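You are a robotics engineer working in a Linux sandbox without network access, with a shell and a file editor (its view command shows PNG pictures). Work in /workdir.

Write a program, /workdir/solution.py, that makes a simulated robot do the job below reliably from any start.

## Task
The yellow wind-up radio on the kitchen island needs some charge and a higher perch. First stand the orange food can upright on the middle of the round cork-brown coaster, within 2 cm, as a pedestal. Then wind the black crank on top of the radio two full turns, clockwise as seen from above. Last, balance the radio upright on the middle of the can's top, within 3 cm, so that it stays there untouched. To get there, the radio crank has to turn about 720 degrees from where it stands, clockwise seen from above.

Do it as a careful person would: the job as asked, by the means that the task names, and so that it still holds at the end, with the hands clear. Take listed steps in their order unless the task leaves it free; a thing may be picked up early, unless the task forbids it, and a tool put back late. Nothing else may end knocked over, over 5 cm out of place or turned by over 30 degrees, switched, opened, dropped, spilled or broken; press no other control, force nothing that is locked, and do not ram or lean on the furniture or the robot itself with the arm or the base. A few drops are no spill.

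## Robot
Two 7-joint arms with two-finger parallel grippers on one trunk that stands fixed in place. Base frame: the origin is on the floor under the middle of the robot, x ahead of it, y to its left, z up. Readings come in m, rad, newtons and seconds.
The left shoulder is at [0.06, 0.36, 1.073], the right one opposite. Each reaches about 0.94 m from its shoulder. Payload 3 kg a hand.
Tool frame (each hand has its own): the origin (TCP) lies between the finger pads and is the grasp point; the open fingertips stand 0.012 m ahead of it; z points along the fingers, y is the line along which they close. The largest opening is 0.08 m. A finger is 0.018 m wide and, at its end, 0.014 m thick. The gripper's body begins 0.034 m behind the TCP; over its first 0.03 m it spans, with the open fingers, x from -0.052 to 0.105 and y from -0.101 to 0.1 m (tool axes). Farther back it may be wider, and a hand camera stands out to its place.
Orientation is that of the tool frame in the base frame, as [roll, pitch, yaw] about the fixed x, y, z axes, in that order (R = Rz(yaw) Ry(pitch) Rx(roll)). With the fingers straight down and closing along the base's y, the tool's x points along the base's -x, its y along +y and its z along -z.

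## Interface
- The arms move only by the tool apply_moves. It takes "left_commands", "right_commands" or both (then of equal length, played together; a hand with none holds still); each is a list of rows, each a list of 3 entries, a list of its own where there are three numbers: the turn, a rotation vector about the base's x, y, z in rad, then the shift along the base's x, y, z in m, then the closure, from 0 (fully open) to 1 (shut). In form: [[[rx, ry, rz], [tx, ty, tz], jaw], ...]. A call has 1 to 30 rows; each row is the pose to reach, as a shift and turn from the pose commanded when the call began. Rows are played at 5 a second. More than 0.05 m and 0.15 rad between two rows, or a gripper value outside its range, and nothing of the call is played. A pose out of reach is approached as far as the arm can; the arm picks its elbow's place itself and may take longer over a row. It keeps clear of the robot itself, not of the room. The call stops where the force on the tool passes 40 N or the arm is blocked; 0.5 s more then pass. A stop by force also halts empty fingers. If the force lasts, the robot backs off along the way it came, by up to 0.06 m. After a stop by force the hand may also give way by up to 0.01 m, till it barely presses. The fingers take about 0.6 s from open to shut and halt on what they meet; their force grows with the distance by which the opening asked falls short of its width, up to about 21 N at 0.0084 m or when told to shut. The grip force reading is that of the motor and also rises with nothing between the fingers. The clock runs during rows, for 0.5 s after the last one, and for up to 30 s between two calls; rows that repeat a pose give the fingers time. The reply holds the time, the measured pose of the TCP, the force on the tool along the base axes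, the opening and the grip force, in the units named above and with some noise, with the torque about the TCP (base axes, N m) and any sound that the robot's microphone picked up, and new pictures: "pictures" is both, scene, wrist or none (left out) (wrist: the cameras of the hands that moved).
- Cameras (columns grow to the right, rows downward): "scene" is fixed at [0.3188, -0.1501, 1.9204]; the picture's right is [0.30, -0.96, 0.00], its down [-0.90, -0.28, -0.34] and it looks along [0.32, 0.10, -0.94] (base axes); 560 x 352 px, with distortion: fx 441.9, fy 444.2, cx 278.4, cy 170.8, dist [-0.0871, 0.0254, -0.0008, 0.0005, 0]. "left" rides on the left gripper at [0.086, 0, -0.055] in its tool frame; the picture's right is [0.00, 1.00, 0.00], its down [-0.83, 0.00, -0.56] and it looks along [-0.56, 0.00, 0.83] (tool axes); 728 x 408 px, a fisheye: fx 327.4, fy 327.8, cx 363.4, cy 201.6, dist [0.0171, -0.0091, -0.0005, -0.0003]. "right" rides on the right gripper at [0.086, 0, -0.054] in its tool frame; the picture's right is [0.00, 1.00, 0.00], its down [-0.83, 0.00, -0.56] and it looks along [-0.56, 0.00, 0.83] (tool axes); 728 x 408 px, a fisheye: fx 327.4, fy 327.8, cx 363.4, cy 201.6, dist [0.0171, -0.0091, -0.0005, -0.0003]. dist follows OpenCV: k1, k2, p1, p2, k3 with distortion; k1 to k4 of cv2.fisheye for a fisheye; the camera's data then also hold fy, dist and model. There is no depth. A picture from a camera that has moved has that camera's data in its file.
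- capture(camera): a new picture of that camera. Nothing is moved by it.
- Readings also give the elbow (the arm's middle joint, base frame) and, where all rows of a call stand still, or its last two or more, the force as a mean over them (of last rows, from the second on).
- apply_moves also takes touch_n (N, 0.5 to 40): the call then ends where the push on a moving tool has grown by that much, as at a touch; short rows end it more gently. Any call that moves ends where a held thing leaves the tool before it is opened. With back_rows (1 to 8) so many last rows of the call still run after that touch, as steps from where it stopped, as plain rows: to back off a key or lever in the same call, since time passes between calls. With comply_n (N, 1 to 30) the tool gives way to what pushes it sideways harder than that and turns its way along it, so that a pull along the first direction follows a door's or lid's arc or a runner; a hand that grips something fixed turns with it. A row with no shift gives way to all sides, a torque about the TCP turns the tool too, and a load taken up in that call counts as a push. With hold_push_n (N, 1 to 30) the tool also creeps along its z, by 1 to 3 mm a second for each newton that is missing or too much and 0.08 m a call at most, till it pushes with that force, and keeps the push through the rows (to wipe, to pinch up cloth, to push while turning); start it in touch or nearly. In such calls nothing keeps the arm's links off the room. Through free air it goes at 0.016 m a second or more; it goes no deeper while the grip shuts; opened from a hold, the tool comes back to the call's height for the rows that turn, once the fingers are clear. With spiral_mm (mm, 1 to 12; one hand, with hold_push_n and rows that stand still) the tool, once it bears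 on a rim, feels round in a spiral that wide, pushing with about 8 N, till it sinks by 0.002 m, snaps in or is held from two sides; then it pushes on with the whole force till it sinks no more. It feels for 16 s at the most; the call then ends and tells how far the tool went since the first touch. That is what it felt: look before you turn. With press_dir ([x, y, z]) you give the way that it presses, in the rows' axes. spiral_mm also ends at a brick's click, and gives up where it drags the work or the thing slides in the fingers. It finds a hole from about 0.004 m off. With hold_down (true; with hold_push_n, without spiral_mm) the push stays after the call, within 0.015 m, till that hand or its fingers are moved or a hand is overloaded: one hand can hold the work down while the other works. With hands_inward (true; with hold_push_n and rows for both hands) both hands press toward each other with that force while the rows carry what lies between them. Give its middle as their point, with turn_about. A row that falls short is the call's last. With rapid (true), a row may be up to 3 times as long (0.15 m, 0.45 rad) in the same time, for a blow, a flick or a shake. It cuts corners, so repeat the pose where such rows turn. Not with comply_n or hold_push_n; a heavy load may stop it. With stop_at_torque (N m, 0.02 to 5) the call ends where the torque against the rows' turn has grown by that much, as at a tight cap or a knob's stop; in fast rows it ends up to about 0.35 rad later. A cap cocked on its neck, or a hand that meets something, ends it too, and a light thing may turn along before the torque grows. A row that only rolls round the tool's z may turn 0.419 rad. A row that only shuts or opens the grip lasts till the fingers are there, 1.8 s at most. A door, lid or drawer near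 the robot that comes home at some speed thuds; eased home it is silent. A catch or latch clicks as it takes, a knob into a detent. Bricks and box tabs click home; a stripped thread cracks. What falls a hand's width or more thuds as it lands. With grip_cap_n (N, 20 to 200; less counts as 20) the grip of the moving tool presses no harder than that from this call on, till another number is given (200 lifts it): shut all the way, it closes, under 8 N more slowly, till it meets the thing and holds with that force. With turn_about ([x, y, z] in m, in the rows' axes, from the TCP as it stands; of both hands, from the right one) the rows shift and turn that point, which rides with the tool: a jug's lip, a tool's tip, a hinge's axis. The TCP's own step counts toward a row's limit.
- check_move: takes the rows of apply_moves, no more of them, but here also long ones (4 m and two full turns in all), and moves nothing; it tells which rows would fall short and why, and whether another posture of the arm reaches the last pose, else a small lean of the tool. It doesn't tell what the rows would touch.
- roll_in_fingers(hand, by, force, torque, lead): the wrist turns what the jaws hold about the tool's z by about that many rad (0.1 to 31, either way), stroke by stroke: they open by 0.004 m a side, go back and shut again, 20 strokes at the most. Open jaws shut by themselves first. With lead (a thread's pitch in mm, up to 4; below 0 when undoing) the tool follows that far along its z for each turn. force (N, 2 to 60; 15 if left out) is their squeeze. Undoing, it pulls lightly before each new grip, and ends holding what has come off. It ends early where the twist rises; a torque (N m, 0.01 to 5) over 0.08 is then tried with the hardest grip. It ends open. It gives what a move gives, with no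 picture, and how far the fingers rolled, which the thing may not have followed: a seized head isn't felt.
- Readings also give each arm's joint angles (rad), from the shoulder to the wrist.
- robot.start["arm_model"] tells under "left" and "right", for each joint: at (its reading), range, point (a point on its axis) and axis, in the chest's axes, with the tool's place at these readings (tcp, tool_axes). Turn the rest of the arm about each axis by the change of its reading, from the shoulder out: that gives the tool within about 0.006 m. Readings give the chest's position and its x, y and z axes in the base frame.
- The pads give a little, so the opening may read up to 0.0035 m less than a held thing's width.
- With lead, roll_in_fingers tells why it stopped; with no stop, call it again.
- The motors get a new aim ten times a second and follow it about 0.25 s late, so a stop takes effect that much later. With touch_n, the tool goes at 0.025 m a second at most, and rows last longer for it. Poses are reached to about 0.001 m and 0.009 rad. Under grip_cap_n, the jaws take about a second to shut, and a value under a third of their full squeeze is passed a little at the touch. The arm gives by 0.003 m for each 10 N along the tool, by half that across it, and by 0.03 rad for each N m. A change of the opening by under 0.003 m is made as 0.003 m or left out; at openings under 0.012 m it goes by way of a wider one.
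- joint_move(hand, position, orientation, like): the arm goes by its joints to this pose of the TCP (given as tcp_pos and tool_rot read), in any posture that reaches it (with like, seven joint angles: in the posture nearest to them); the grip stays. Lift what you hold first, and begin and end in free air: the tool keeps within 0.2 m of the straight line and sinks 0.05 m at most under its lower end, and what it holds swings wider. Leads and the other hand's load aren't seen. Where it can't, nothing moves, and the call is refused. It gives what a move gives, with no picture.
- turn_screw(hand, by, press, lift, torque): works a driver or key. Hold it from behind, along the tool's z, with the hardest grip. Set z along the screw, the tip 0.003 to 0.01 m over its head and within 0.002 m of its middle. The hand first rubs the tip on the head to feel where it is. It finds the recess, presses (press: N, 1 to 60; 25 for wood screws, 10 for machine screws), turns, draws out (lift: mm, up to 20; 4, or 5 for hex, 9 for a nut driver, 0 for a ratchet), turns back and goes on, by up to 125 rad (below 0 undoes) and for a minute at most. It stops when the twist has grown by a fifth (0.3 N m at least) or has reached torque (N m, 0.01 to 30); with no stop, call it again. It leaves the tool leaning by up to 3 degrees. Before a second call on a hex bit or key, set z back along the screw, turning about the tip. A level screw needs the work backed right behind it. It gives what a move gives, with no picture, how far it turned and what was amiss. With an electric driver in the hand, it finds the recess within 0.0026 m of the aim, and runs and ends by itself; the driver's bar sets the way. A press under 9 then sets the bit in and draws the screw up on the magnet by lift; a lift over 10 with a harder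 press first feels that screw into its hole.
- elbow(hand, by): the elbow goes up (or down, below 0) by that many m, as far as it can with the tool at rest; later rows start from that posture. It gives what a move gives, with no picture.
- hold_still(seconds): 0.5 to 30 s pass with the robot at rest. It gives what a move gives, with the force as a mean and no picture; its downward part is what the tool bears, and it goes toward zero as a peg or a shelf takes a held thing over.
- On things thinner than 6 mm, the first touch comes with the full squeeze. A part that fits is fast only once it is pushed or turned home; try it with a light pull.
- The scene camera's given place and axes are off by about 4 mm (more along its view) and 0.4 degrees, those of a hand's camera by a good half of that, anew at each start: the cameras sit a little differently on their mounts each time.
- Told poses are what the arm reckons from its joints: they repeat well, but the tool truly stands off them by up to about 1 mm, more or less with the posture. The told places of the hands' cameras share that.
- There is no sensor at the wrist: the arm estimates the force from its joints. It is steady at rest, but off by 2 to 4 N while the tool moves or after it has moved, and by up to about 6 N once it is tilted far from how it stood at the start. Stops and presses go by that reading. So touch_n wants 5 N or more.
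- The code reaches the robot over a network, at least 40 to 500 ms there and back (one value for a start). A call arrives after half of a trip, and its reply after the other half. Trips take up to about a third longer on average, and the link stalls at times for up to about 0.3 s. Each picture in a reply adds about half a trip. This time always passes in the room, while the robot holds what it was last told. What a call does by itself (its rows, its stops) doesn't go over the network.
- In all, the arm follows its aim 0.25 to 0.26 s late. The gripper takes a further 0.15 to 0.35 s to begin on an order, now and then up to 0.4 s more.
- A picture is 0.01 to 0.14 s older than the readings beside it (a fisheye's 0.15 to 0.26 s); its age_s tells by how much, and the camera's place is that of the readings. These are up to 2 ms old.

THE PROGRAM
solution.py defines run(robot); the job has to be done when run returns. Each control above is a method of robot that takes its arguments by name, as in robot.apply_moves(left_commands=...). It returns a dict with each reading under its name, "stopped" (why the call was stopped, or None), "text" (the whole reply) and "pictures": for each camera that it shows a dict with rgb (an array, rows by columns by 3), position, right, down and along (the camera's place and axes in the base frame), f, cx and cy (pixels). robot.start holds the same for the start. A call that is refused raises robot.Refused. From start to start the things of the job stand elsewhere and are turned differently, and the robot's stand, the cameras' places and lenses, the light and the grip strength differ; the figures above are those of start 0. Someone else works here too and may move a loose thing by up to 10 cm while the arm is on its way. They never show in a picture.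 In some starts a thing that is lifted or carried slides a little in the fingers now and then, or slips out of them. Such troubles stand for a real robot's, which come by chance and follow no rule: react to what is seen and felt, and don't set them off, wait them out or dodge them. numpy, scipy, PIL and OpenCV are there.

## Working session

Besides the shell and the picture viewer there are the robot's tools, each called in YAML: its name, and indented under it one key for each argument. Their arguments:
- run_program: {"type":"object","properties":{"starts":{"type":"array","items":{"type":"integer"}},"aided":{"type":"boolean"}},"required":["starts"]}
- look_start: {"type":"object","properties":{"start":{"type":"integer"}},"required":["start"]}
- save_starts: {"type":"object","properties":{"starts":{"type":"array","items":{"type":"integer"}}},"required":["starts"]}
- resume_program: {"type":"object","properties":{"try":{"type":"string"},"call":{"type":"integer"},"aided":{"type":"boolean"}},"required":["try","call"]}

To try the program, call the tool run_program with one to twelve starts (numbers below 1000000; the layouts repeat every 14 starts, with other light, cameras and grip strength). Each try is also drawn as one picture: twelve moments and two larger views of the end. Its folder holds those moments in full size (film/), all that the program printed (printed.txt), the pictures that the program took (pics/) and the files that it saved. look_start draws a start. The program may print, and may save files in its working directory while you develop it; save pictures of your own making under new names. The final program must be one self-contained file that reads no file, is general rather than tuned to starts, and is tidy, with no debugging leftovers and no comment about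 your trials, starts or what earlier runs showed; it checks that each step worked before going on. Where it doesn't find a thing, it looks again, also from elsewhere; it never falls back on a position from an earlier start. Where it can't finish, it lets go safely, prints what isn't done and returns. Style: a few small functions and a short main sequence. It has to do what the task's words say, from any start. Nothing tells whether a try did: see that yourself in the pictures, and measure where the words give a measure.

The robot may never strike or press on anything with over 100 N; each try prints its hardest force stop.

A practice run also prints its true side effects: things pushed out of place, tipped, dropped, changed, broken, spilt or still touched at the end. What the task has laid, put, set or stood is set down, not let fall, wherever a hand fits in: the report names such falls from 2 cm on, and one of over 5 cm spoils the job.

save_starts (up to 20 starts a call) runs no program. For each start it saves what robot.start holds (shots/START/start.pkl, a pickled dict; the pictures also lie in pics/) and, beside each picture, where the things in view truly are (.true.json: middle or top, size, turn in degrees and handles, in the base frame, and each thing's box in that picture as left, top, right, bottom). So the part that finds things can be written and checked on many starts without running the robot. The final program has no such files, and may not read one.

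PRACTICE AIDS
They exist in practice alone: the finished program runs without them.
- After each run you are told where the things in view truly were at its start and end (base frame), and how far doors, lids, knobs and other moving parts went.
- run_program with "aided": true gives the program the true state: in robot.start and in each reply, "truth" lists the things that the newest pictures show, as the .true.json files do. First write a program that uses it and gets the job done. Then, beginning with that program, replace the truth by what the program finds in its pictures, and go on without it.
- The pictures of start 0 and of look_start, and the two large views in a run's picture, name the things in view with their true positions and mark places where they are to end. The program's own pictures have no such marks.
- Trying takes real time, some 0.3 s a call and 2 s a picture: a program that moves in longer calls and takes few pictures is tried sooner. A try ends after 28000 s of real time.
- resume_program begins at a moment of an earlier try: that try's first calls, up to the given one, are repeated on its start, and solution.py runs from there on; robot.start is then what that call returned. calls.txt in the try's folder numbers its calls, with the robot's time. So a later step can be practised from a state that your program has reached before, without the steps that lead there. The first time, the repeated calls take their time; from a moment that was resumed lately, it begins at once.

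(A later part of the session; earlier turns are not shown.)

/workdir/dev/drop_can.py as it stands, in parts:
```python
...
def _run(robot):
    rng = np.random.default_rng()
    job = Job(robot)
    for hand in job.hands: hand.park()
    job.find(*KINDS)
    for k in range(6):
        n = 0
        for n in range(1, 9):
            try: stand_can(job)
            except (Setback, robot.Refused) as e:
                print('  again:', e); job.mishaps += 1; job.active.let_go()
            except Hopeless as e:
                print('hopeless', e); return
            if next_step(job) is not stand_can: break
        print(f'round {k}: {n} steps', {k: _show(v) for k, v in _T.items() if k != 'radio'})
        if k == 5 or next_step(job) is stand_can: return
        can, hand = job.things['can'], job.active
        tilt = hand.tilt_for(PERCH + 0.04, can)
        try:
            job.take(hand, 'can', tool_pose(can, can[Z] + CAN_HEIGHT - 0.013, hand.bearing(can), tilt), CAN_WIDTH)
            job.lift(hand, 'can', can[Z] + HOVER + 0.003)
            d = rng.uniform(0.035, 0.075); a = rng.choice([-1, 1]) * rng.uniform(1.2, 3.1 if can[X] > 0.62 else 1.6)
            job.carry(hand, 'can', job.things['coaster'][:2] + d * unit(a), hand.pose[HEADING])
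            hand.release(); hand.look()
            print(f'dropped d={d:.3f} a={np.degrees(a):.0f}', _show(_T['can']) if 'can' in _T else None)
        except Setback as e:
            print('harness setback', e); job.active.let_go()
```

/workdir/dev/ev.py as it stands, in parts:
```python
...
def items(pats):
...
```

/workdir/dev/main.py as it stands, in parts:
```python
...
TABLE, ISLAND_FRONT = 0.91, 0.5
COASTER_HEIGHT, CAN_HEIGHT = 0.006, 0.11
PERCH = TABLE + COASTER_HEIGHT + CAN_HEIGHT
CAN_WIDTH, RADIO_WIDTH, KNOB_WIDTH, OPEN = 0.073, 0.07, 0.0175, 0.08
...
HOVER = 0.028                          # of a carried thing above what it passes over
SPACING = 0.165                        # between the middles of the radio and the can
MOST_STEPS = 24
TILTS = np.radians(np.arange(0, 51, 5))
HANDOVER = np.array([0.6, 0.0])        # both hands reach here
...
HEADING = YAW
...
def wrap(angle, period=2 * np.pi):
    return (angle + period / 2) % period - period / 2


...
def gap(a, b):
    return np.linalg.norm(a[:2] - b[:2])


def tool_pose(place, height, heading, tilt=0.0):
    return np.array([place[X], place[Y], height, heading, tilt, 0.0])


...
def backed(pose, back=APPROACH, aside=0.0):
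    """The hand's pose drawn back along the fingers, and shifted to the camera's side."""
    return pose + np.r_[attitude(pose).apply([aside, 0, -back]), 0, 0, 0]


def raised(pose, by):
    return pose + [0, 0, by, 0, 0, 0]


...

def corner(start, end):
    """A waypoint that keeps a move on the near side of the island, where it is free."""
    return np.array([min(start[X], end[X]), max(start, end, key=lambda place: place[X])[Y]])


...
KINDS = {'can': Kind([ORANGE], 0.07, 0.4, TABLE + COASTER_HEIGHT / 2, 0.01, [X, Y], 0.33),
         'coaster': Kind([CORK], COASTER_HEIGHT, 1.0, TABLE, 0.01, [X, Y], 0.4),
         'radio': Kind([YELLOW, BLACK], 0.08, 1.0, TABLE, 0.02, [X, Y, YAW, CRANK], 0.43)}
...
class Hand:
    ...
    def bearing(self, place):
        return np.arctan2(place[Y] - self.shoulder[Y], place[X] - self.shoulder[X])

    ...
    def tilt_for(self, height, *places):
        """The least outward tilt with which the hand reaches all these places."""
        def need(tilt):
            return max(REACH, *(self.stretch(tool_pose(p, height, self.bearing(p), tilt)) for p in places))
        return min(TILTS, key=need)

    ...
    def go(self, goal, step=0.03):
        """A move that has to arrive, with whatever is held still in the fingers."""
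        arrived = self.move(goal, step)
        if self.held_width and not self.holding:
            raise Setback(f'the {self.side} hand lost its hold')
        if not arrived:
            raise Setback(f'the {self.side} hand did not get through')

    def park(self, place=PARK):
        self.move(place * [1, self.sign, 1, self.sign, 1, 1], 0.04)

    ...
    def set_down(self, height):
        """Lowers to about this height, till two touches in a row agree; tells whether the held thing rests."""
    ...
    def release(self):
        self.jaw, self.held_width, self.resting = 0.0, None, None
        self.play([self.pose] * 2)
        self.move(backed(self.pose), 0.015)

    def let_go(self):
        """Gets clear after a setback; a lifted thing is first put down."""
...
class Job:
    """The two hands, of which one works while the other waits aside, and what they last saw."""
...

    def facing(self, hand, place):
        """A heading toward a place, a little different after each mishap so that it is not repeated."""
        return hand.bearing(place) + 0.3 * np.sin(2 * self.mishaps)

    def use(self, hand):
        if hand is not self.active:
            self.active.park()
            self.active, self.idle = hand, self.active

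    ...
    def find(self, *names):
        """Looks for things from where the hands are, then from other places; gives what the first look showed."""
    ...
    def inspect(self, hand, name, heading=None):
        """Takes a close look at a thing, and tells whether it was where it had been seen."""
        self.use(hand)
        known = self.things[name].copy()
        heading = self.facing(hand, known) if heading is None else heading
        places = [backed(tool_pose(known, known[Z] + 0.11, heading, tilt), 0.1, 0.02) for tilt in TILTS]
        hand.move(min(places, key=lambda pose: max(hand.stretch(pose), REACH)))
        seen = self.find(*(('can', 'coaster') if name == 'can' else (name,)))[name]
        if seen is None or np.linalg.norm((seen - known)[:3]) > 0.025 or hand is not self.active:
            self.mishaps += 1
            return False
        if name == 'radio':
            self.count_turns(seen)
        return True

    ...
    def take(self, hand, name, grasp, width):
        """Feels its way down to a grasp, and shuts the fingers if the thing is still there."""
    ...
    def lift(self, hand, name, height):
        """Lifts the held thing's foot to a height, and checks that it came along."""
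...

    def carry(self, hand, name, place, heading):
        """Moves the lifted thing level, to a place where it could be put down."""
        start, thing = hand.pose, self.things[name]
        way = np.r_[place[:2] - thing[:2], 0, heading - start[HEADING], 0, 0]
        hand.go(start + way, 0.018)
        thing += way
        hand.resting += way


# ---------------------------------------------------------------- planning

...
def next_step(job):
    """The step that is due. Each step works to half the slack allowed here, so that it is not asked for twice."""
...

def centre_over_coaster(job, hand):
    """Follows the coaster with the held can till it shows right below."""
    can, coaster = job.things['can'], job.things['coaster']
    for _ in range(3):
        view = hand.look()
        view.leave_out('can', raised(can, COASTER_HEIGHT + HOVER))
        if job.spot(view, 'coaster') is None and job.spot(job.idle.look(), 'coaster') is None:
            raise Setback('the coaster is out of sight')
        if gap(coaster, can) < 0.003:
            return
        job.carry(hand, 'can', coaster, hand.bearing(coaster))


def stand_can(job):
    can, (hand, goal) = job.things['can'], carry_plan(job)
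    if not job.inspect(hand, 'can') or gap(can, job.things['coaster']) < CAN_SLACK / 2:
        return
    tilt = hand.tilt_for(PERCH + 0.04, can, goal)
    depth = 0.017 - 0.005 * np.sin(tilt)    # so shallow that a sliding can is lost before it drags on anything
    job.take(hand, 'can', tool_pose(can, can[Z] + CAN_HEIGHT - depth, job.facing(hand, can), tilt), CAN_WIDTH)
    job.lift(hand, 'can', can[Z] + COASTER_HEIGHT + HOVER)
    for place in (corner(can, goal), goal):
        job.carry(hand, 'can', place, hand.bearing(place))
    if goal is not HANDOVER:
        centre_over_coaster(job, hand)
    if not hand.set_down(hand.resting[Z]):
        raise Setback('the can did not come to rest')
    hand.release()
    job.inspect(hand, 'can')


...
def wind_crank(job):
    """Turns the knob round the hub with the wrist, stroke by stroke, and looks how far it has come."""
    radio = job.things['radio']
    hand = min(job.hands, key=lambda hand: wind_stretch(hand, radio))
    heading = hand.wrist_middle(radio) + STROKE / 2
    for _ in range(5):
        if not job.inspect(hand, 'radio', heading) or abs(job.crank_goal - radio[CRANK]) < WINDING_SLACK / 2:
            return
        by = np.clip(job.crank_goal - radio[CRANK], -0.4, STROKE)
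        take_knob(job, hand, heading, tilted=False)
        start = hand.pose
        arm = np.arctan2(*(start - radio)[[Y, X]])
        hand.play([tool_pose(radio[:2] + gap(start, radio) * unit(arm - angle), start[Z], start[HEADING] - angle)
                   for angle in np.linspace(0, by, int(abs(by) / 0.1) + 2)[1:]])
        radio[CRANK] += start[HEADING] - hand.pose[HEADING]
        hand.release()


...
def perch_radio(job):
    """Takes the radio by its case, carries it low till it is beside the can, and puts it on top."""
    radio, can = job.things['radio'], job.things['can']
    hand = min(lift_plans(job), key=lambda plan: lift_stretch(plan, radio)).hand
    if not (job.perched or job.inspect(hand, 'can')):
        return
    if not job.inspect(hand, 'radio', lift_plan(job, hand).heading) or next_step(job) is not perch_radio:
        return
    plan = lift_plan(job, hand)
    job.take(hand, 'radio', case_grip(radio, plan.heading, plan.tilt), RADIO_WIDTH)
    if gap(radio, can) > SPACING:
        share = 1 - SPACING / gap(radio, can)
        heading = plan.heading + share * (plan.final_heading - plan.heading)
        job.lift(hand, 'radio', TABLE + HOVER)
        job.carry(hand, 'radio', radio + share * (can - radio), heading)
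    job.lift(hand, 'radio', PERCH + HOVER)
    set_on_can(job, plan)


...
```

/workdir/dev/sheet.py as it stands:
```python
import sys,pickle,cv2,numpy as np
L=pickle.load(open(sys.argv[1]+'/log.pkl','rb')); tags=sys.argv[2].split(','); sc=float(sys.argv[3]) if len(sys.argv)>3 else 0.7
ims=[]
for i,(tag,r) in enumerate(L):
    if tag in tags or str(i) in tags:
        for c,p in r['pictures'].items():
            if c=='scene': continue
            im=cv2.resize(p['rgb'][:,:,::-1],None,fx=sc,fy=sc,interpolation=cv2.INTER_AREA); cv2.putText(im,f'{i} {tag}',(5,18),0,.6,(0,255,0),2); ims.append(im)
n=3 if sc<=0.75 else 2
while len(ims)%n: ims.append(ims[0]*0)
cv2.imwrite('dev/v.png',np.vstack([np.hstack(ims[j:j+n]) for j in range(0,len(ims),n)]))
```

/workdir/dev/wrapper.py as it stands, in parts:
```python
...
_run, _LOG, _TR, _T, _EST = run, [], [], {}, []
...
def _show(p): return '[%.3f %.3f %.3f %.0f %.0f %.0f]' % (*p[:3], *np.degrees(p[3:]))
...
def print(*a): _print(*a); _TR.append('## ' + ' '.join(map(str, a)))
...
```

```bash
cd /workdir && grep -E "pic(8|9|10|11|12|13) " runs/025_start302/trace.txt | cut -c1-220; python - <<'E'
s=open('dev/main.py').read()
old=s[s.index("    def facing(self, hand, place):"):s.index("    def use(self, hand):")]
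new='''    def facing(self, hand, name):
        """A heading toward a thing, a little different after each mishap so that it is not repeated."""
        thing, coaster = self.things[name], self.things['coaster']
        heading = hand.bearing(thing)
        if name == 'can' and 0.04 < gap(thing, coaster) < 0.1:    # it may lean on the rim, so close across the lean
            heading += wrap(direction(coaster, thing) - heading, np.pi)
        return heading + 0.3 * np.sin(2 * self.mishaps)

'''
s=s.replace(old,new)
s=s.replace("self.facing(hand, known) if","self.facing(hand, name) if").replace("job.facing(hand, can)","job.facing(hand, 'can')")
s=s.replace('''def tool_pose(''','''def direction(a, b):
    return np.arctan2(b[Y] - a[Y], b[X] - a[X])


def tool_pose(''',1)
s=s.replace("return np.arctan2(place[Y] - self.shoulder[Y], place[X] - self.shoulder[X])","return direction(self.shoulder, place)")
s=s.replace("arm = np.arctan2(*(start - radio)[[Y, X]])","arm = direction(radio, start)")
open('dev/main.py','w').write(s)
E
sed -i 's/d = rng.uniform(0.035, 0.075)/d = rng.uniform(0.048, 0.085)/' dev/drop_can.py; cat dev/main.py dev/wrapper.py dev/drop_can.py > solution.py; diff dev/main_v4.py dev/main.py
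```

```text
28 58.5 l _run/lift/look [0.71  0.346 1.04 ] F[-2.5 -0.8 -4.3] w0.074 pic8 ca[0.709 0.346 0.947 0 0 0] co[0.708 0.346 0.910 0 0 0] ra[0.804 -0.131 0.910 -90 0 -0]
32 66.0 l _run/look [0.65  0.31  1.121] F[-0.2 -0.2 -1.3] w0.0799 pic9 ca[0.659 0.320 0.909 0 5 0] co[0.730 0.357 0.910 0 0 0] ra[0.804 -0.131 0.910 -90 0 -0]
34 68.9 l _run/stand_can/inspect/find/look [0.63  0.31  1.123] F[-0.4 -1.8  0.2] w0.0799 pic10 ca[0.659 0.320 0.909 0 5 0] co[0.730 0.357 0.910 0 0 0] ra[0.804 -0.131 0.910 -90 0 -0]
37 76.3 l _run/stand_can/take/look [0.654 0.319 1.006] F[-0.7 -2.  -0.6] w0.0799 pic11 ca[0.659 0.320 0.909 0 5 0] co[0.730 0.357 0.910 0 0 0] ra[0.804 -0.131 0.910 -90 0 -0]
40 81.2 l _run/stand_can/lift/look [0.653 0.318 1.039] F[-0.7  0.6 -4.6] w0.0729 pic12 ca[0.658 0.320 0.942 0 5 0] co[0.730 0.357 0.910 0 0 0] ra[0.804 -0.131 0.910 -90 0 -0]
43 86.3 l _run/stand_can/centre_over_coaster/look [0.728 0.355 1.04 ] F[-1.7 -0.4 -5.1] w0.0729 pic13 ca[0.732 0.356 0.943 0 5 0] co[0.730 0.357 0.910 0 0 0] ra[0.804 -0.131 0.910 -90 0 -0]
21c21
< CAN_SLACK, RADIO_SLACK = 0.012, 0.02
---
> CAN_SLACK, RADIO_SLACK, WORKPLACE_SLACK = 0.012, 0.02, 0.018
59a60,63
> def direction(a, b):
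>     return np.arctan2(b[Y] - a[Y], b[X] - a[X])
> 
> 
111c115
<          'radio': Kind([YELLOW, BLACK], 0.08, 1.0, TABLE, 0.02, [X, Y, YAW, CRANK], 0.35)}
---
>          'radio': Kind([YELLOW, BLACK], 0.08, 1.0, TABLE, 0.02, [X, Y, YAW, CRANK], 0.43)}
281c285
<         return np.arctan2(place[Y] - self.shoulder[Y], place[X] - self.shoulder[X])
---
>         return direction(self.shoulder, place)
382,384c386,392
<     def facing(self, hand, place):
<         """A heading toward a place, a little different after each mishap so that it is not repeated."""
<         return hand.bearing(place) + 0.3 * np.sin(2 * self.mishaps)
---
>     def facing(self, hand, name):
>         """A heading toward a thing, a little different after each mishap so that it is not repeated."""
>         thing, coaster = self.things[name], self.things['coaster']
>         heading = hand.bearing(thing)
>         if name == 'can' and 0.04 < gap(thing, coaster) < 0.1:    # it may lean on the rim, so close across the lean
>             heading += wrap(direction(coaster, thing) - heading, np.pi)
>         return heading + 0.3 * np.sin(2 * self.mishaps)
418c426
<         heading = self.facing(hand, known) if heading is None else heading
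---
>         heading = self.facing(hand, name) if heading is None else heading
545c553
<     if gap(radio, workplace(job)) > 0.018:
---
>     if gap(radio, workplace(job)) > WORKPLACE_SLACK:
572,573c580,581
<     depth = 0.027 - 0.024 * np.sin(tilt) ** 2    # a tilted palm comes nearer to the rim
<     job.take(hand, 'can', tool_pose(can, can[Z] + CAN_HEIGHT - depth, job.facing(hand, can), tilt), CAN_WIDTH)
---
>     depth = 0.017 - 0.005 * np.sin(tilt)    # so shallow that a sliding can is lost before it drags on anything
>     job.take(hand, 'can', tool_pose(can, can[Z] + CAN_HEIGHT - depth, job.facing(hand, 'can'), tilt), CAN_WIDTH)
618c626
<         arm = np.arctan2(*(start - radio)[[Y, X]])
---
>         arm = direction(radio, start)
```

run_program:
  starts: [302,303,304,308]
  aided: true

```text
start 302: the program ran to its end; ended at 460 s after 239 calls; force stops 0; side effects: none; picture: runs/026_start302/film.png
truly, at the start (base frame, m): peaches can middle [0.617, 0.14, 0.965], turned 117.0 degrees; coaster middle [0.708, 0.346, 0.913], turned 16.0 degrees; radio crank middle [0.804, -0.163, 1.021], turned to -0.0 degrees (shut 0.0, open 360.0); crank weather radio middle [0.804, -0.129, 0.958], turned -90.0 degrees; radio band dial middle [0.76, -0.171, 0.94], turned to 0.0 degrees (shut 0.0, open 120.0); radio switch middle [0.76, -0.123, 0.943], turned to -0.0 degrees (shut 0.0, open 30.0)
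truly, at the end (base frame, m): peaches can middle [0.728, 0.335, 0.971], turned 17.0 degrees; coaster middle [0.718, 0.338, 0.913], turned 16.0 degrees; radio crank middle [0.804, -0.163, 1.021], turned to -0.0 degrees (shut 0.0, open 360.0); crank weather radio middle [0.804, -0.129, 0.958], turned -90.0 degrees; white paper bag middle [0.94, 0.29, 0.999]; kitchen scale tare button middle [0.803, 0.568, 0.941], slid to -0.0 (shut 0.0, open 0.002); cereal bowl middle [0.88, 0.1, 0.941], turned 180.0 degrees; island middle top drawer middle [0.736, 0.415, 0.744], slid to 0.0 (shut 0.0, open 0.39); kitchen scale middle [0.88, 0.62, 0.925], turned -90.0 degrees
truly, parts that move: radio crank turns from 0 (shut) to 360 (open) degrees: -0 at the start, -0 to -0 on the way, -0 at the end; radio band dial turns from 0 (shut) to 120 (open) degrees: 0 at the start, 0 to 0 on the way, 0 at the end; radio switch turns from 0 (shut) to 30 (open) degrees: -0 at the start, -0 to -0 on the way, -0 at the end; island right drawer slides from 0 (shut) to 390 (open) mm: 0 at the start, 0 to 0 on the way, 0 at the end; island middle top drawer slides from 0 (shut) to 390 (open) mm: 0 at the start, 0 to 0 on the way, 0 at the end; kitchen scale tare button slides from 0 (shut) to 2 (open) mm: -0 at the start, -0 to -0 on the way, -0 at the end; coffee mill crank turns from 0 (shut) to 360 (open) degrees: 0 at the start, 0 to 0 on the way, 0 at the end
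round 0: 1 steps {'can': '[0.710 0.344 0.916 0 0 0]', 'coaster': '[0.708 0.346 0.910 0 0 0]'}
dropped d=0.066 a=133 [0.666 0.390 0.910 0 8 0]
round 1: 2 steps {'can': '[0.711 0.343 0.916 0 0 0]', 'coaster': '[0.711 0.344 0.910 0 0 0]'}
dropped d=0.059 a=-138 [0.667 0.302 0.909 0 8 0]
round 2: 2 steps {'can': '[0.711 0.344 0.916 0 0 0]', 'coaster': '[0.713 0.345 0.910 0 0 0]'}
dropped d=0.056 a=171 [0.651 0.355 0.909 0 8 0]
round 3: 4 steps {'can': '[0.715 0.345 0.916 0 0 0]', 'coaster': '[0.715 0.345 0.910 0 0 0]'}
dropped d=0.052 a=71 [0.731 0.403 0.910 0 8 0]
round 4: 2 steps {'can': '[0.713 0.342 0.916 0 0 0]', 'coaster': '[0.714 0.342 0.910 0 0 0]'}
dropped d=0.084 a=129 [0.666 0.396 0.909 0 6 0]
round 5: 1 steps {'can': '[0.728 0.335 0.916 0 0 0]', 'coaster': '[0.718 0.338 0.910 0 0 0]'}

start 303: the program ran to its end; ended at 346 s after 226 calls; force stops 0; side effects: coaster was pushed out of place; picture: runs/026_start303/film.png
truly, at the start (base frame, m): peaches can middle [0.706, -0.041, 0.965], turned -1.0 degrees; coaster middle [0.61, 0.099, 0.913], turned -81.0 degrees; radio crank middle [0.881, -0.153, 1.021], turned to -0.0 degrees (shut 0.0, open 360.0); crank weather radio middle [0.881, -0.119, 0.958], turned -90.0 degrees
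truly, at the end (base frame, m): peaches can middle [0.599, 0.163, 0.971], turned -111.0 degrees; coaster middle [0.599, 0.163, 0.913], turned -67.0 degrees; radio crank middle [0.881, -0.153, 1.021], turned to -0.0 degrees (shut 0.0, open 360.0); crank weather radio middle [0.881, -0.119, 0.958], turned -90.0 degrees; cereal bowl middle [0.88, 0.1, 0.941], turned 180.0 degrees; white paper bag middle [0.94, 0.29, 0.999]; radio switch middle [0.837, -0.113, 0.943], turned to -0.0 degrees (shut 0.0, open 30.0); island right drawer middle [0.736, 0.011, 0.744], slid to 0.0 (shut 0.0, open 0.39)
truly, parts that move: radio crank turns from 0 (shut) to 360 (open) degrees: -0 at the start, -0 to -0 on the way, -0 at the end; radio switch turns from 0 (shut) to 30 (open) degrees: -0 at the start, -0 to -0 on the way, -0 at the end; radio band dial turns from 0 (shut) to 120 (open) degrees: 0 at the start, 0 to 0 on the way, 0 at the end; island right drawer slides from 0 (shut) to 390 (open) mm: 0 at the start, 0 to 0 on the way, 0 at the end; kitchen scale tare button slides from 0 (shut) to 2 (open) mm: -0 at the start, -0 to -0 on the way, -0 at the end; island middle top drawer slides from 0 (shut) to 390 (open) mm: 0 at the start, 0 to 0 on the way, 0 at the end
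round 0: 1 steps {'can': '[0.614 0.099 0.916 0 0 0]', 'coaster': '[0.610 0.099 0.910 0 0 0]'}
dropped d=0.076 a=74 [0.640 0.158 0.908 0 6 0]
round 1: 2 steps {'can': '[0.612 0.090 0.916 0 0 0]', 'coaster': '[0.612 0.091 0.910 0 0 0]'}
dropped d=0.082 a=-72 [0.644 0.000 0.910 0 0 0]
round 2: 1 steps {'can': '[0.610 0.177 0.916 0 0 0]', 'coaster': '[0.608 0.177 0.910 0 0 0]'}
dropped d=0.077 a=-88 [0.613 0.110 0.909 0 6 0]
  again: the fingers did not get around the can
round 3: 3 steps {'can': '[0.604 0.187 0.916 0 0 0]', 'coaster': '[0.604 0.187 0.910 0 0 0]'}
dropped d=0.082 a=74 [0.627 0.257 0.909 0 6 0]
round 4: 1 steps {'can': '[0.594 0.189 0.916 0 0 0]', 'coaster': '[0.604 0.182 0.910 0 0 0]'}
dropped d=0.072 a=82 [0.604 0.242 0.909 0 5 0]
round 5: 2 steps {'can': '[0.599 0.163 0.916 0 0 0]', 'coaster': '[0.599 0.163 0.910 0 0 0]'}

start 304: the program ran to its end; ended at 433 s after 260 calls; force stops 0; side effects: peaches can tipped; peaches can was dropped, not set down; peaches can was let fall 5 cm into its place; picture: runs/026_start304/film.png
truly, at the start (base frame, m): peaches can middle [0.693, -0.05, 0.965], turned 41.0 degrees; coaster middle [0.656, 0.225, 0.913], turned 94.0 degrees; radio crank middle [0.797, -0.091, 1.021], turned to -0.0 degrees (shut 0.0, open 360.0); crank weather radio middle [0.797, -0.057, 0.958], turned -90.0 degrees
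truly, at the end (base frame, m): peaches can middle [0.555, 0.318, 0.947], turned -119.0 degrees; coaster middle [0.655, 0.225, 0.913], turned 94.0 degrees; radio crank middle [0.797, -0.091, 1.021], turned to -0.0 degrees (shut 0.0, open 360.0); crank weather radio middle [0.797, -0.057, 0.958], turned -90.0 degrees; white paper bag middle [0.94, 0.34, 0.999]; cereal bowl middle [0.88, 0.15, 0.941], turned 180.0 degrees; kitchen scale tare button middle [0.803, 0.618, 0.941], slid to -0.0 (shut 0.0, open 0.002)
truly, parts that move: radio crank turns from 0 (shut) to 360 (open) degrees: -0 at the start, -0 to -0 on the way, -0 at the end; radio switch turns from 0 (shut) to 30 (open) degrees: -0 at the start, -0 to -0 on the way, -0 at the end; radio band dial turns from 0 (shut) to 120 (open) degrees: 0 at the start, 0 to 0 on the way, 0 at the end; island right drawer slides from 0 (shut) to 390 (open) mm: 0 at the start, 0 to 0 on the way, 0 at the end; island middle top drawer slides from 0 (shut) to 390 (open) mm: 0 at the start, 0 to 0 on the way, 0 at the end; kitchen scale tare button slides from 0 (shut) to 2 (open) mm: -0 at the start, -0 to -0 on the way, -0 at the end
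  again: the left hand lost its hold
  again: the left hand lost its hold
round 0: 3 steps {'can': '[0.658 0.225 0.916 0 0 0]', 'coaster': '[0.656 0.225 0.910 0 0 0]'}
dropped d=0.084 a=169 [0.575 0.240 0.910 0 5 0]
round 1: 2 steps {'can': '[0.658 0.226 0.916 0 0 0]', 'coaster': '[0.657 0.225 0.910 0 0 0]'}
dropped d=0.058 a=74 [0.676 0.287 0.908 0 7 0]
round 2: 2 steps {'can': '[0.655 0.224 0.916 0 0 0]', 'coaster': '[0.657 0.225 0.910 0 0 0]'}
dropped d=0.048 a=132 [0.616 0.269 0.909 0 8 0]
round 3: 2 steps {'can': '[0.658 0.225 0.916 0 0 0]', 'coaster': '[0.657 0.225 0.910 0 0 0]'}
dropped d=0.049 a=74 [0.674 0.281 0.909 0 9 0]
round 4: 2 steps {'can': '[0.654 0.227 0.916 0 0 0]', 'coaster': '[0.655 0.225 0.910 0 0 0]'}
harness setback the left hand lost its hold
round 5: 8 steps {'can': '[0.555 0.318 0.896 0 90 0]', 'coaster': '[0.655 0.225 0.910 0 0 0]'}

start 308: the program ran to its end; ended at 92 s after 55 calls; force stops 0; side effects: peaches can was let fall 3 cm into its place; picture: runs/026_start308/film.png
truly, at the start (base frame, m): peaches can middle [0.592, -0.059, 0.965], turned 148.0 degrees; coaster middle [0.726, 0.085, 0.913], turned -170.0 degrees; radio crank middle [0.77, -0.227, 1.021], turned to -0.0 degrees (shut 0.0, open 360.0); crank weather radio middle [0.77, -0.193, 0.958], turned -90.0 degrees
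truly, at the end (base frame, m): peaches can middle [0.73, 0.155, 0.968], turned 171.0 degrees; coaster middle [0.727, 0.075, 0.913], turned -171.0 degrees; radio crank middle [0.77, -0.227, 1.021], turned to -0.0 degrees (shut 0.0, open 360.0); crank weather radio middle [0.77, -0.193, 0.958], turned -90.0 degrees; white paper bag middle [0.94, 0.24, 0.999]; cereal bowl middle [0.88, 0.05, 0.941], turned 180.0 degrees; radio switch middle [0.726, -0.187, 0.943], turned to -0.0 degrees (shut 0.0, open 30.0); island middle top drawer middle [0.736, 0.365, 0.744], slid to 0.0 (shut 0.0, open 0.39); mug middle [1.092, 0.055, 0.958], turned -120.0 degrees; island right drawer middle [0.736, -0.039, 0.744], slid to 0.0 (shut 0.0, open 0.39)
truly, parts that move: radio crank turns from 0 (shut) to 360 (open) degrees: -0 at the start, -0 to -0 on the way, -0 at the end; radio switch turns from 0 (shut) to 30 (open) degrees: -0 at the start, -0 to -0 on the way, -0 at the end; radio band dial turns from 0 (shut) to 120 (open) degrees: 0 at the start, 0 to 0 on the way, 0 at the end; island right drawer slides from 0 (shut) to 390 (open) mm: 0 at the start, 0 to 0 on the way, 0 at the end; island middle top drawer slides from 0 (shut) to 390 (open) mm: 0 at the start, 0 to 0 on the way, 0 at the end; kitchen scale tare button slides from 0 (shut) to 2 (open) mm: -0 at the start, -0 to -0 on the way, -0 at the end
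round 0: 1 steps {'can': '[0.728 0.085 0.916 0 0 0]', 'coaster': '[0.726 0.085 0.910 0 0 0]'}
dropped d=0.073 a=94 [0.730 0.155 0.910 0 5 0]
round 1: 8 steps {'can': '[0.730 0.155 0.910 0 5 0]', 'coaster': '[0.727 0.075 0.910 0 0 0]'}
```

```bash
cd /workdir && sed -n '/dropped/,$p' runs/026_start308/trace.txt | head -34 | cut -c1-200; echo ......; grep -v "fit " runs/026_start304/trace.txt | head -40 | cut -c1-210; echo ....; grep -v "fit " runs/026_start304/trace.txt | grep -B8 -A6 "harness setback" | cut -c1-210
```

```text
## dropped d=0.073 a=94 [0.730 0.155 0.910 0 5 0]
32 61.3 l _run/stand_can/inspect [0.719 0.177 1.123] F[ 0.1 -0.4  0.6] w0.0801
33 62.3 l _run/stand_can/inspect/find/look [0.719 0.177 1.123] F[ 0.2 -0.1  0.2] w0.0801 pic9 ca[0.730 0.155 0.910 0 5 0] co[0.727 0.075 0.910 0 0 0] ra[0.770 -0.195 0.910 -90 0 -0]
      fit can 0.22 [0.731 0.162 0.913 0 0 0] err[0.5 6.7 3.0 0.0 -5.0 0.0]
      fit can 0.22 [0.732 0.162 0.913 16 0 0] err[2.0 7.2 3.0 16.1 -5.0 0.0]
      fit coaster 0.00 [0.726 0.085 0.910 0 0 0] err[-1.1 9.6 0.0 0.0 0.0 0.0]
34 63.6 r _run/stand_can/inspect/find/look [ 0.44 -0.41  1.3 ] F[ 2.8  0.6 -2.1] w0.0801 pic10 ca[0.730 0.155 0.910 0 5 0] co[0.727 0.075 0.910 0 0 0] ra[0.770 -0.195 0.910 -90 0 -0]
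      fit can 0.83 [0.735 0.167 0.913 0 0 0] err[5.2 11.6 3.0 0.0 -5.0 0.0]
      fit can 0.84 [0.738 0.168 0.913 16 0 0] err[8.3 12.8 3.0 16.1 -5.0 0.0]
      fit coaster 0.87 [0.726 0.075 0.910 0 0 0] err[-0.8 0.4 0.0 0.0 0.0 0.0]
      fit coaster 0.87 [0.726 0.076 0.910 0 0 0] err[-1.4 0.5 0.0 0.0 0.0 0.0]
35 65.0 l _run/stand_can/inspect [0.735 0.187 1.123] F[-0.7 -1.4  0.3] w0.0801
36 65.9 l _run/stand_can/inspect/find/look [0.735 0.188 1.123] F[-0.9 -1.3  0.2] w0.0801 pic11 ca[0.730 0.155 0.910 0 5 0] co[0.727 0.075 0.910 0 0 0] ra[0.770 -0.195 0.910 -90 0 -0]
      fit can 0.23 [0.731 0.162 0.913 0 0 0] err[0.7 6.7 3.0 0.0 -5.0 0.0]
      fit can 0.23 [0.730 0.161 0.913 16 0 0] err[0.2 6.3 3.0 16.1 -5.0 0.0]
      fit coaster 0.00 [0.726 0.075 0.910 0 0 0] err[-0.8 0.4 0.0 0.0 0.0 0.0]
37 67.2 r _run/stand_can/inspect/find/look [ 0.44 -0.41  1.3 ] F[ 2.8  0.8 -2.7] w0.0801 pic12 ca[0.730 0.155 0.910 0 5 0] co[0.727 0.075 0.910 0 0 0] ra[0.770 -0.195 0.910 -90 0 -0]
      fit can 0.83 [0.735 0.167 0.913 0 0 0] err[5.1 11.5 3.0 0.0 -5.0 0.0]
      fit can 0.84 [0.738 0.168 0.913 16 0 0] err[8.3 12.8 3.0 16.1 -5.0 0.0]
      fit coaster 0.87 [0.728 0.075 0.910 0 0 0] err[0.8 -0.3 0.0 0.0 0.0 0.0]
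      fit coaster 0.87 [0.726 0.075 0.910 0 0 0] err[-0.8 0.4 0.0 0.0 0.0 0.0]
38 69.6 l _run/stand_can/inspect [0.746 0.187 1.123] F[ 0.  -0.2 -0.8] w0.0801
39 70.6 l _run/stand_can/inspect/find/look [0.746 0.186 1.123] F[ 0.  -0.3 -0.7] w0.0801 pic13 ca[0.730 0.155 0.910 0 5 0] co[0.727 0.075 0.910 0 0 0] ra[0.770 -0.195 0.910 -90 0 -0]
      fit can 0.32 [0.729 0.162 0.913 0 0 0] err[-0.5 6.8 3.0 0.0 -5.0 0.0]
      fit can 0.32 [0.730 0.162 0.913 16 0 0] err[-0.1 6.7 3.0 16.1 -5.0 0.0]
      fit coaster 0.82 [0.727 0.080 0.910 0 0 0] err[0.1 5.2 0.0 0.0 0.0 0.0]
      fit coaster 0.82 [0.727 0.080 0.910 0 0 0] err[0.2 5.2 0.0 0.0 0.0 0.0]
40 71.8 r _run/stand_can/inspect/find/look [ 0.44 -0.41  1.3 ] F[ 3.2  0.6 -2.2] w0.0801 pic14 ca[0.730 0.155 0.910 0 5 0] co[0.727 0.075 0.910 0 0 0] ra[0.770 -0.195 0.910 -90 0 -0]
      fit can 0.83 [0.735 0.167 0.913 0 0 0] err[5.1 11.5 3.0 0.0 -5.0 0.0]
      fit can 0.84 [0.738 0.168 0.913 16 0 0] err[8.3 12.8 3.0 16.1 -5.0 0.0]
41 73.3 l _run/stand_can/inspect [0.743 0.187 1.123] F[-0.6  0.2 -0.3] w0.0801
42 74.2 l _run/stand_can/inspect/find/look [0.742 0.188 1.123] F[-0.7  0.5 -0.5] w0.0801 pic15 ca[0.730 0.155 0.910 0 5 0] co[0.727 0.075 0.910 0 0 0] ra[0.770 -0.195 0.910 -90 0 -0]
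      fit can 0.25 [0.730 0.162 0.913 0 0 0] err[-0.5 7.2 3.0 0.0 -5.0 0.0]
      fit can 0.25 [0.729 0.161 0.913 16 0 0] err[-0.7 6.1 3.0 16.1 -5.0 0.0]
......
1 3.0 r _run/park [ 0.44 -0.41  1.3 ] F[-0.1  1.6  0.5] w0.0801
2 6.2 l _run/park [0.44  0.409 1.299] F[-0.8  0.9 -2.2] w0.0801
3 7.2 r _run/find/look [ 0.44 -0.41  1.3 ] F[-0.3 -0.3  1.6] w0.0801 pic0 ca[0.693 -0.050 0.910 0 0 0] co[0.656 0.225 0.910 0 0 0] ra[0.797 -0.059 0.910 -90 0 -0]
4 8.8 r _run/stand_can/inspect/use/park [ 0.44 -0.41  1.3 ] F[-0.3 -0.2  1.7] w0.0801
5 13.3 l _run/stand_can/inspect [ 0.675 -0.035  1.122] F[ 0.   3.5 -0.3] w0.0801
6 14.2 l _run/stand_can/inspect/find/look [ 0.675 -0.034  1.121] F[ 0.5  1.7 -1.3] w0.0801 pic1 ca[0.693 -0.050 0.910 0 0 0] co[0.656 0.225 0.910 0 0 0] ra[0.797 -0.059 0.910 -90 0 -0]
7 15.5 r _run/stand_can/inspect/find/look [ 0.44 -0.41  1.3 ] F[-1.5  1.8  0.5] w0.0801 pic2 ca[0.693 -0.050 0.910 0 0 0] co[0.656 0.225 0.910 0 0 0] ra[0.797 -0.059 0.910 -90 0 -0]
8 17.1 l _run/stand_can/take/go [ 0.692 -0.049  1.086] F[ 1.5  0.8 -2.2] w0.0801
9 21.1 l _run/stand_can/take [ 0.691 -0.048  1.006] F[1.9 1.8 1.3] w0.0801
10 22.0 l _run/stand_can/take/look [ 0.691 -0.048  1.006] F[1.8 1.8 1.4] w0.0801 pic3 ca[0.693 -0.050 0.910 0 0 0] co[0.656 0.225 0.910 0 0 0] ra[0.797 -0.059 0.910 -90 0 -0]
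11 23.8 l _run/stand_can/take/grip [ 0.691 -0.048  1.006] F[1.4 0.9 1.6] w0.0728
12 25.2 l _run/stand_can/lift/go [ 0.691 -0.047  1.04 ] F[-0.5  1.2 -2.7] w0.0529 STOP stopped in row 3 (left hand): the held thing left the tool; the comman
##   again: the left hand lost its hold
13 26.7 l _run/let_go/release [ 0.691 -0.047  1.04 ] F[-0.1  0.4 -1.7] w0.0801
14 28.8 l _run/let_go/release [ 0.691 -0.047  1.12 ] F[-0.3  1.7 -1.7] w0.0801
15 30.2 l _run/stand_can/inspect [ 0.672 -0.042  1.123] F[-0.3  1.7 -1.8] w0.0801
16 31.1 l _run/stand_can/inspect/find/look [ 0.672 -0.043  1.123] F[-0.5  1.6 -1.7] w0.0801 pic4 ca[0.691 -0.051 0.910 0 0 0] co[0.656 0.225 0.910 0 0 0] ra[0.797 -0.059 0.910 -90 0 -0]
17 32.6 l _run/stand_can/take/go [ 0.689 -0.049  1.086] F[-1.1  1.   0.4] w0.0801
18 36.8 l _run/stand_can/take [ 0.689 -0.05   1.006] F[1.2 2.8 0.1] w0.0801
19 37.7 l _run/stand_can/take/look [ 0.689 -0.05   1.006] F[1.3 2.8 0.1] w0.0801 pic5 ca[0.691 -0.051 0.910 0 0 0] co[0.656 0.225 0.910 0 0 0] ra[0.797 -0.059 0.910 -90 0 -0]
20 39.5 l _run/stand_can/take/grip [ 0.689 -0.05   1.006] F[0.6 1.4 0.3] w0.0739
21 40.8 l _run/stand_can/lift/go [ 0.69  -0.05   1.041] F[ 0.7  2.9 -2.7] w0.0641
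##   again: the left hand lost its hold
22 42.4 l _run/let_go/release [ 0.69 -0.05  1.04] F[ 0.   2.4 -0.7] w0.0801
23 44.3 l _run/let_go/release [ 0.69  -0.05   1.119] F[-0.1  1.3 -1.9] w0.0801
24 46.3 l _run/stand_can/inspect [ 0.675 -0.035  1.124] F[-0.5  1.9 -0.9] w0.0801
25 47.2 l _run/stand_can/inspect/find/look [ 0.675 -0.035  1.124] F[-0.5  1.8 -0.8] w0.0801 pic6 ca[0.695 -0.045 0.910 0 0 0] co[0.656 0.225 0.910 0 0 0] ra[0.797 -0.059 0.910 -90 0 -0]
26 48.4 r _run/stand_can/inspect/find/look [ 0.44 -0.41  1.3 ] F[-0.1  1.8  2.1] w0.0801 pic7 ca[0.695 -0.045 0.910 0 0 0] co[0.656 0.225 0.910 0 0 0] ra[0.797 -0.059 0.910 -90 0 -0]
27 50.0 l _run/stand_can/take/go [ 0.693 -0.044  1.085] F[ 0.4  2.1 -1.1] w0.0801
28 53.9 l _run/stand_can/take [ 0.694 -0.044  1.006] F[ 0.4  1.7 -0.8] w0.0801
29 54.8 l _run/stand_can/take/look [ 0.694 -0.044  1.006] F[ 0.   1.5 -1.5] w0.0801 pic8 ca[0.695 -0.045 0.910 0 0 0] co[0.656 0.225 0.910 0 0 0] ra[0.797 -0.059 0.910 -90 0 -0]
30 56.6 l _run/stand_can/take/grip [ 0.694 -0.044  1.006] F[0.5 2.1 0.3] w0.0739
31 58.0 l _run/stand_can/lift/go [ 0.694 -0.044  1.04 ] F[-0.5  3.8 -5.7] w0.0739
32 58.9 l _run/stand_can/lift/look [ 0.694 -0.044  1.04 ] F[-0.7  3.7 -5.8] w0.0739 pic9 ca[0.695 -0.045 0.944 0 0 0] co[0.656 0.225 0.910 0 0 0] ra[0.797 -0.059 0.910 -90 0 -0]
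33 60.2 l _run/stand_can/carry/go [ 0.66  -0.044  1.04 ] F[-0.1  2.8 -7.7] w0.0739
34 64.2 l _run/stand_can/carry/go [0.66  0.228 1.04 ] F[ 1.3  1.9 -5.2] w0.0739
35 65.1 l _run/stand_can/centre_over_coaster/look [0.66  0.228 1.04 ] F[ 1.9  2.5 -5.7] w0.0739 pic10 ca[0.661 0.227 0.943 0 0 0] co[0.656 0.225 0.910 0 0 0] ra[0.797 -0.059 0.910 -90 0 -0]
36 66.5 l _run/stand_can/centre_over_coaster/carry/go [0.656 0.226 1.04 ] F[ 1.8  3.5 -6.1] w0.0739
37 67.4 l _run/stand_can/centre_over_coaster/look [0.656 0.226 1.04 ] F[ 1.7  2.9 -5.7] w0.0739 pic11 ca[0.658 0.225 0.943 0 0 0] co[0.656 0.225 0.910 0 0 0] ra[0.797 -0.059 0.910 -90 0 -0]
38 70.4 l _run/stand_can/set_down [0.656 0.226 1.012] F[-0.4  0.3 -2.5] w0.0739 STOP stopped in row 10 (left hand): the force on the tool changed by as muc
....
## round 4: 2 steps {'can': '[0.654 0.227 0.916 0 0 0]', 'coaster': '[0.655 0.225 0.910 0 0 0]'}
225 378.6 l _run/take/go [0.654 0.228 1.089] F[ 0.3  2.3 -1.5] w0.0801
226 382.5 l _run/take [0.654 0.228 1.01 ] F[-1.4  1.7 -2.7] w0.0801
227 383.5 l _run/take/look [0.654 0.227 1.011] F[-1.5  1.7 -2.7] w0.0801 pic68 ca[0.654 0.227 0.916 0 0 0] co[0.655 0.225 0.910 0 0 0] ra[0.797 -0.059 0.910 -90 0 -0]
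228 385.0 l _run/take/grip [0.654 0.227 1.011] F[-0.3  2.  -2.4] w0.0722
229 386.3 l _run/lift/go [0.654 0.227 1.041] F[ 0.6  2.5 -5.4] w0.0722
230 387.3 l _run/lift/look [0.653 0.227 1.041] F[ 1.2  2.4 -5. ] w0.0722 pic69 ca[0.654 0.227 0.947 0 0 0] co[0.655 0.225 0.910 0 0 0] ra[0.797 -0.059 0.910 -90 0 -0]
231 389.3 l _run/carry/go [0.626 0.299 1.042] F[ 0.9  2.1 -1.3] w0.0529 STOP stopped in row 5 (left hand): the held thing left the tool; the comman
## harness setback the left hand lost its hold
232 390.8 l _run/let_go/release [0.626 0.299 1.042] F[ 1.   1.9 -1.3] w0.0801
233 392.7 l _run/let_go/release [0.626 0.299 1.122] F[-0.1  2.7  0.5] w0.0801
234 394.3 l _run/stand_can/inspect [0.634 0.226 1.122] F[ 0.8  4.2 -1.2] w0.0801
235 395.2 l _run/stand_can/inspect/find/look [0.634 0.226 1.122] F[ 0.5  4.8 -1.2] w0.0801 pic70 ca[0.555 0.318 0.896 0 90 0] co[0.655 0.225 0.910 0 0 0] ra[0.797 -0.059 0.910 -90 0 -0]
236 396.4 r _run/stand_can/inspect/find/look [ 0.44 -0.41  1.3 ] F[-0.1  1.6  3.6] w0.0801 pic71 ca[0.555 0.318 0.896 0 90 0] co[0.655 0.225 0.910 0 0 0] ra[0.797 -0.059 0.910 -90 0 -0]
237 398.4 l _run/stand_can/inspect [0.511 0.292 1.123] F[1.8 2.9 0.4] w0.0801
```

```bash
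cd /workdir && python dev/sheet.py runs/026_start308 9,11,13,15,8,6 0.7
```

```text
(no output)
```

View /workdir/dev/v.png

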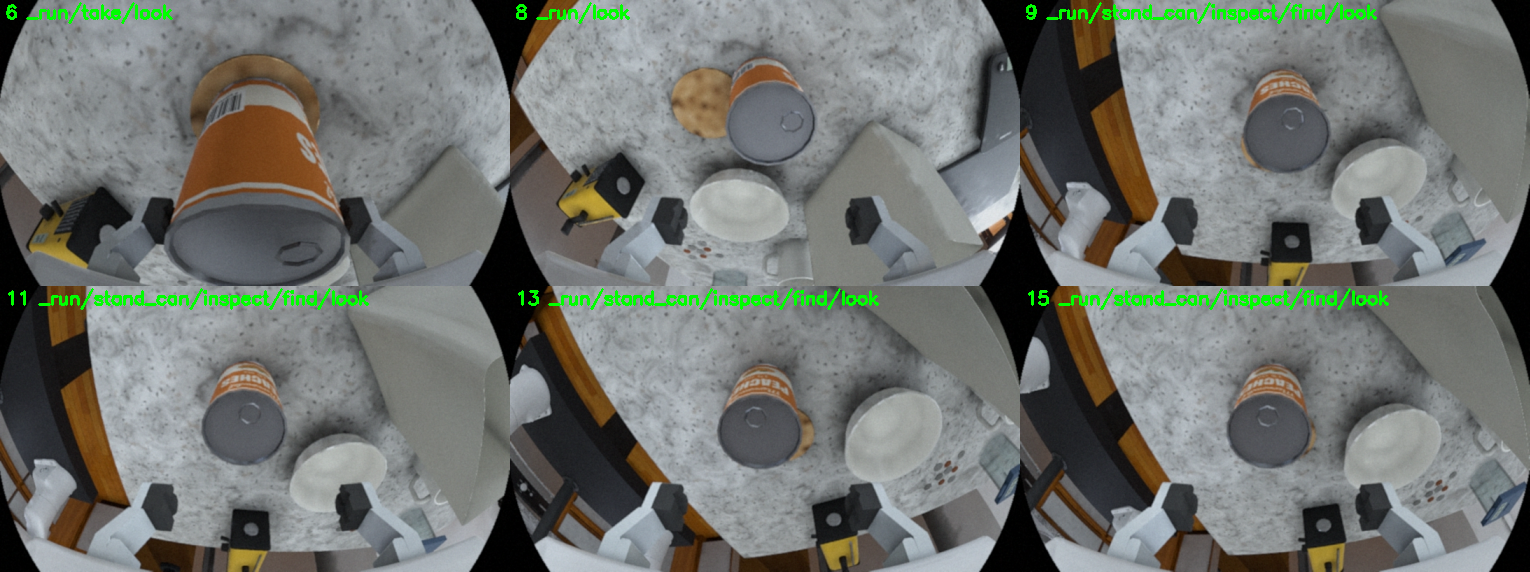

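```bash
cd /workdir && python - <<'E'
s=open('dev/main.py').read()
s=s.replace("    depth = 0.017 - 0.005 * np.sin(tilt)    # so shallow that a sliding can is lost before it drags on anything\n",
"    depth = 0.027 - 0.024 * np.sin(tilt) ** 2    # a tilted palm comes nearer to the rim\n")
s=s.replace('''SPACING = 0.165 ''','''SKIM, RAMP = 0.012, 0.125              # the can's lift on its way, and the last stretch, where it rises
SPACING = 0.165 ''')
s=s.replace('''def corner(start, end):''','''def share_till(start, end, short):
    """The share of the way from start to end that stops so far short of the end."""
    return 1 - short / max(gap(start, end), short)


def corner(start, end):''')
old=s[s.index("    def carry(self, hand, name, place, heading):"):s.index("# ---------------------------------------------------------------- planning")]
new='''    def carry(self, hand, name, place, heading=None, share=1.0, rise=0.0):
        """Moves the lifted thing toward a place where it could be put down, by a share of the way."""
        start, thing = hand.pose, self.things[name]
        heading = hand.bearing(place) if heading is None else heading
        way = share * np.r_[place[:2] - thing[:2], 0, heading - start[HEADING], 0, 0]
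        hand.go(raised(start + way, rise), 0.018)
        thing += way
        hand.resting += way


'''
s=s.replace(old,new)
s=s.replace("job.carry(hand, 'can', coaster, hand.bearing(coaster))","job.carry(hand, 'can', coaster)")
old=s[s.index("    job.lift(hand, 'can', can[Z] + COASTER_HEIGHT + HOVER)"):s.index("    if goal is not HANDOVER:")]
s=s.replace(old,"    carry_can(job, hand, goal)\n")
s=s.replace('''def centre_over_coaster(job, hand):''','''def carry_can(job, hand, goal):
    """Low, so that a sliding can stays between the fingers; then rising, so that it cannot drag the coaster along."""
    can = job.things['can']
    job.lift(hand, 'can', can[Z] + SKIM)
    if gap(corner(can, goal), goal) > RAMP:
        job.carry(hand, 'can', corner(can, goal))
    job.carry(hand, 'can', goal, share=share_till(can, goal, RAMP))
    job.carry(hand, 'can', goal, rise=COASTER_HEIGHT + HOVER - SKIM)


def centre_over_coaster(job, hand):''')
old=s[s.index("        share = 1 - SPACING / gap(radio, can)"):s.index("    job.lift(hand, 'radio', PERCH + HOVER)")]
new='''        job.lift(hand, 'radio', TABLE + HOVER)
        job.carry(hand, 'radio', can, plan.final_heading, share_till(radio, can, SPACING))
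'''
s=s.replace(old,new)
s=s.replace('''        places = [backed(tool_pose(known, known[Z] + 0.11, heading, tilt), 0.1, 0.02) for tilt in TILTS]''',
'''        aside = 0.05 if name == 'can' else 0.02    # the can's colour shows only from the side
        places = [backed(tool_pose(known, known[Z] + 0.11, heading, tilt), 0.1, aside) for tilt in TILTS]''')
open('dev/main.py','w').write(s)
E
cat > dev/slip_can.py <<'E'


# ======== harness: loosens the grip for a moment while the can is carried; then puts the can elsewhere ========
class _Loose:
    def __init__(s, r): s.r, s.start, s.Refused, s.armed, s.rng = r, r.start, r.Refused, None, np.random.default_rng()
    def apply_moves(s, **kw):
        rows = kw.get('left_commands') or kw.get('right_commands')
        f = _sys._getframe(1); names = []; rise = 0
        while f:
            names.append(f.f_code.co_name)
            if f.f_code.co_name == 'carry': rise = f.f_locals['rise']
            f = f.f_back
        if s.armed and 'carry_can' in names and 'carry' in names and len(rows) >= 4 and (rise > 0 or s.armed == 'early'):
            k = s.rng.integers(0, len(rows) - 2); s.armed = None
            for r in rows[k:k + 2]: r[2] = 0.02
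            print(f'   loosened at row {k} of {len(rows)} rise {rise:.3f}')
        return s.r.apply_moves(**kw)
def _run(robot):
    robot = _Loose(robot); rng = robot.rng
    job = Job(robot)
    for hand in job.hands: hand.park()
    job.find(*KINDS)
    home = job.things['can'].copy()
    for k in range(5):
        robot.armed = 'early' if k == 0 else 'ramp'
        for n in range(1, 7):
            try: stand_can(job)
            except (Setback, robot.Refused) as e:
                print('  again:', e); job.mishaps += 1; job.active.let_go()
            except Hopeless as e:
                print('hopeless', e); return
            if next_step(job) is not stand_can: break
        print(f'round {k}: {n} steps', *[_show(v)[:20] for k, v in _T.items() if k != 'radio'])
        robot.armed = None
        if k == 4 or next_step(job) is stand_can: return
        can, hand = job.things['can'], job.active
        tilt = hand.tilt_for(PERCH + 0.04, can, home)
        try:
            job.take(hand, 'can', tool_pose(can, can[Z] + CAN_HEIGHT - 0.027 + 0.024 * np.sin(tilt) ** 2, hand.bearing(can), tilt), CAN_WIDTH)
            job.lift(hand, 'can', can[Z] + 0.008)
            job.carry(hand, 'can', home + np.r_[rng.uniform(-.02, .02, 2), 0, 0, 0, 0])
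            hand.set_down(hand.resting[Z] - 0.003); hand.release()
        except Setback as e:
            print('harness setback', e); job.active.let_go()
E
cat dev/main.py dev/wrapper.py dev/slip_can.py > solution.py; python -c "import solution"; awk 'length>120' dev/main.py
```

```text
(no output)
```

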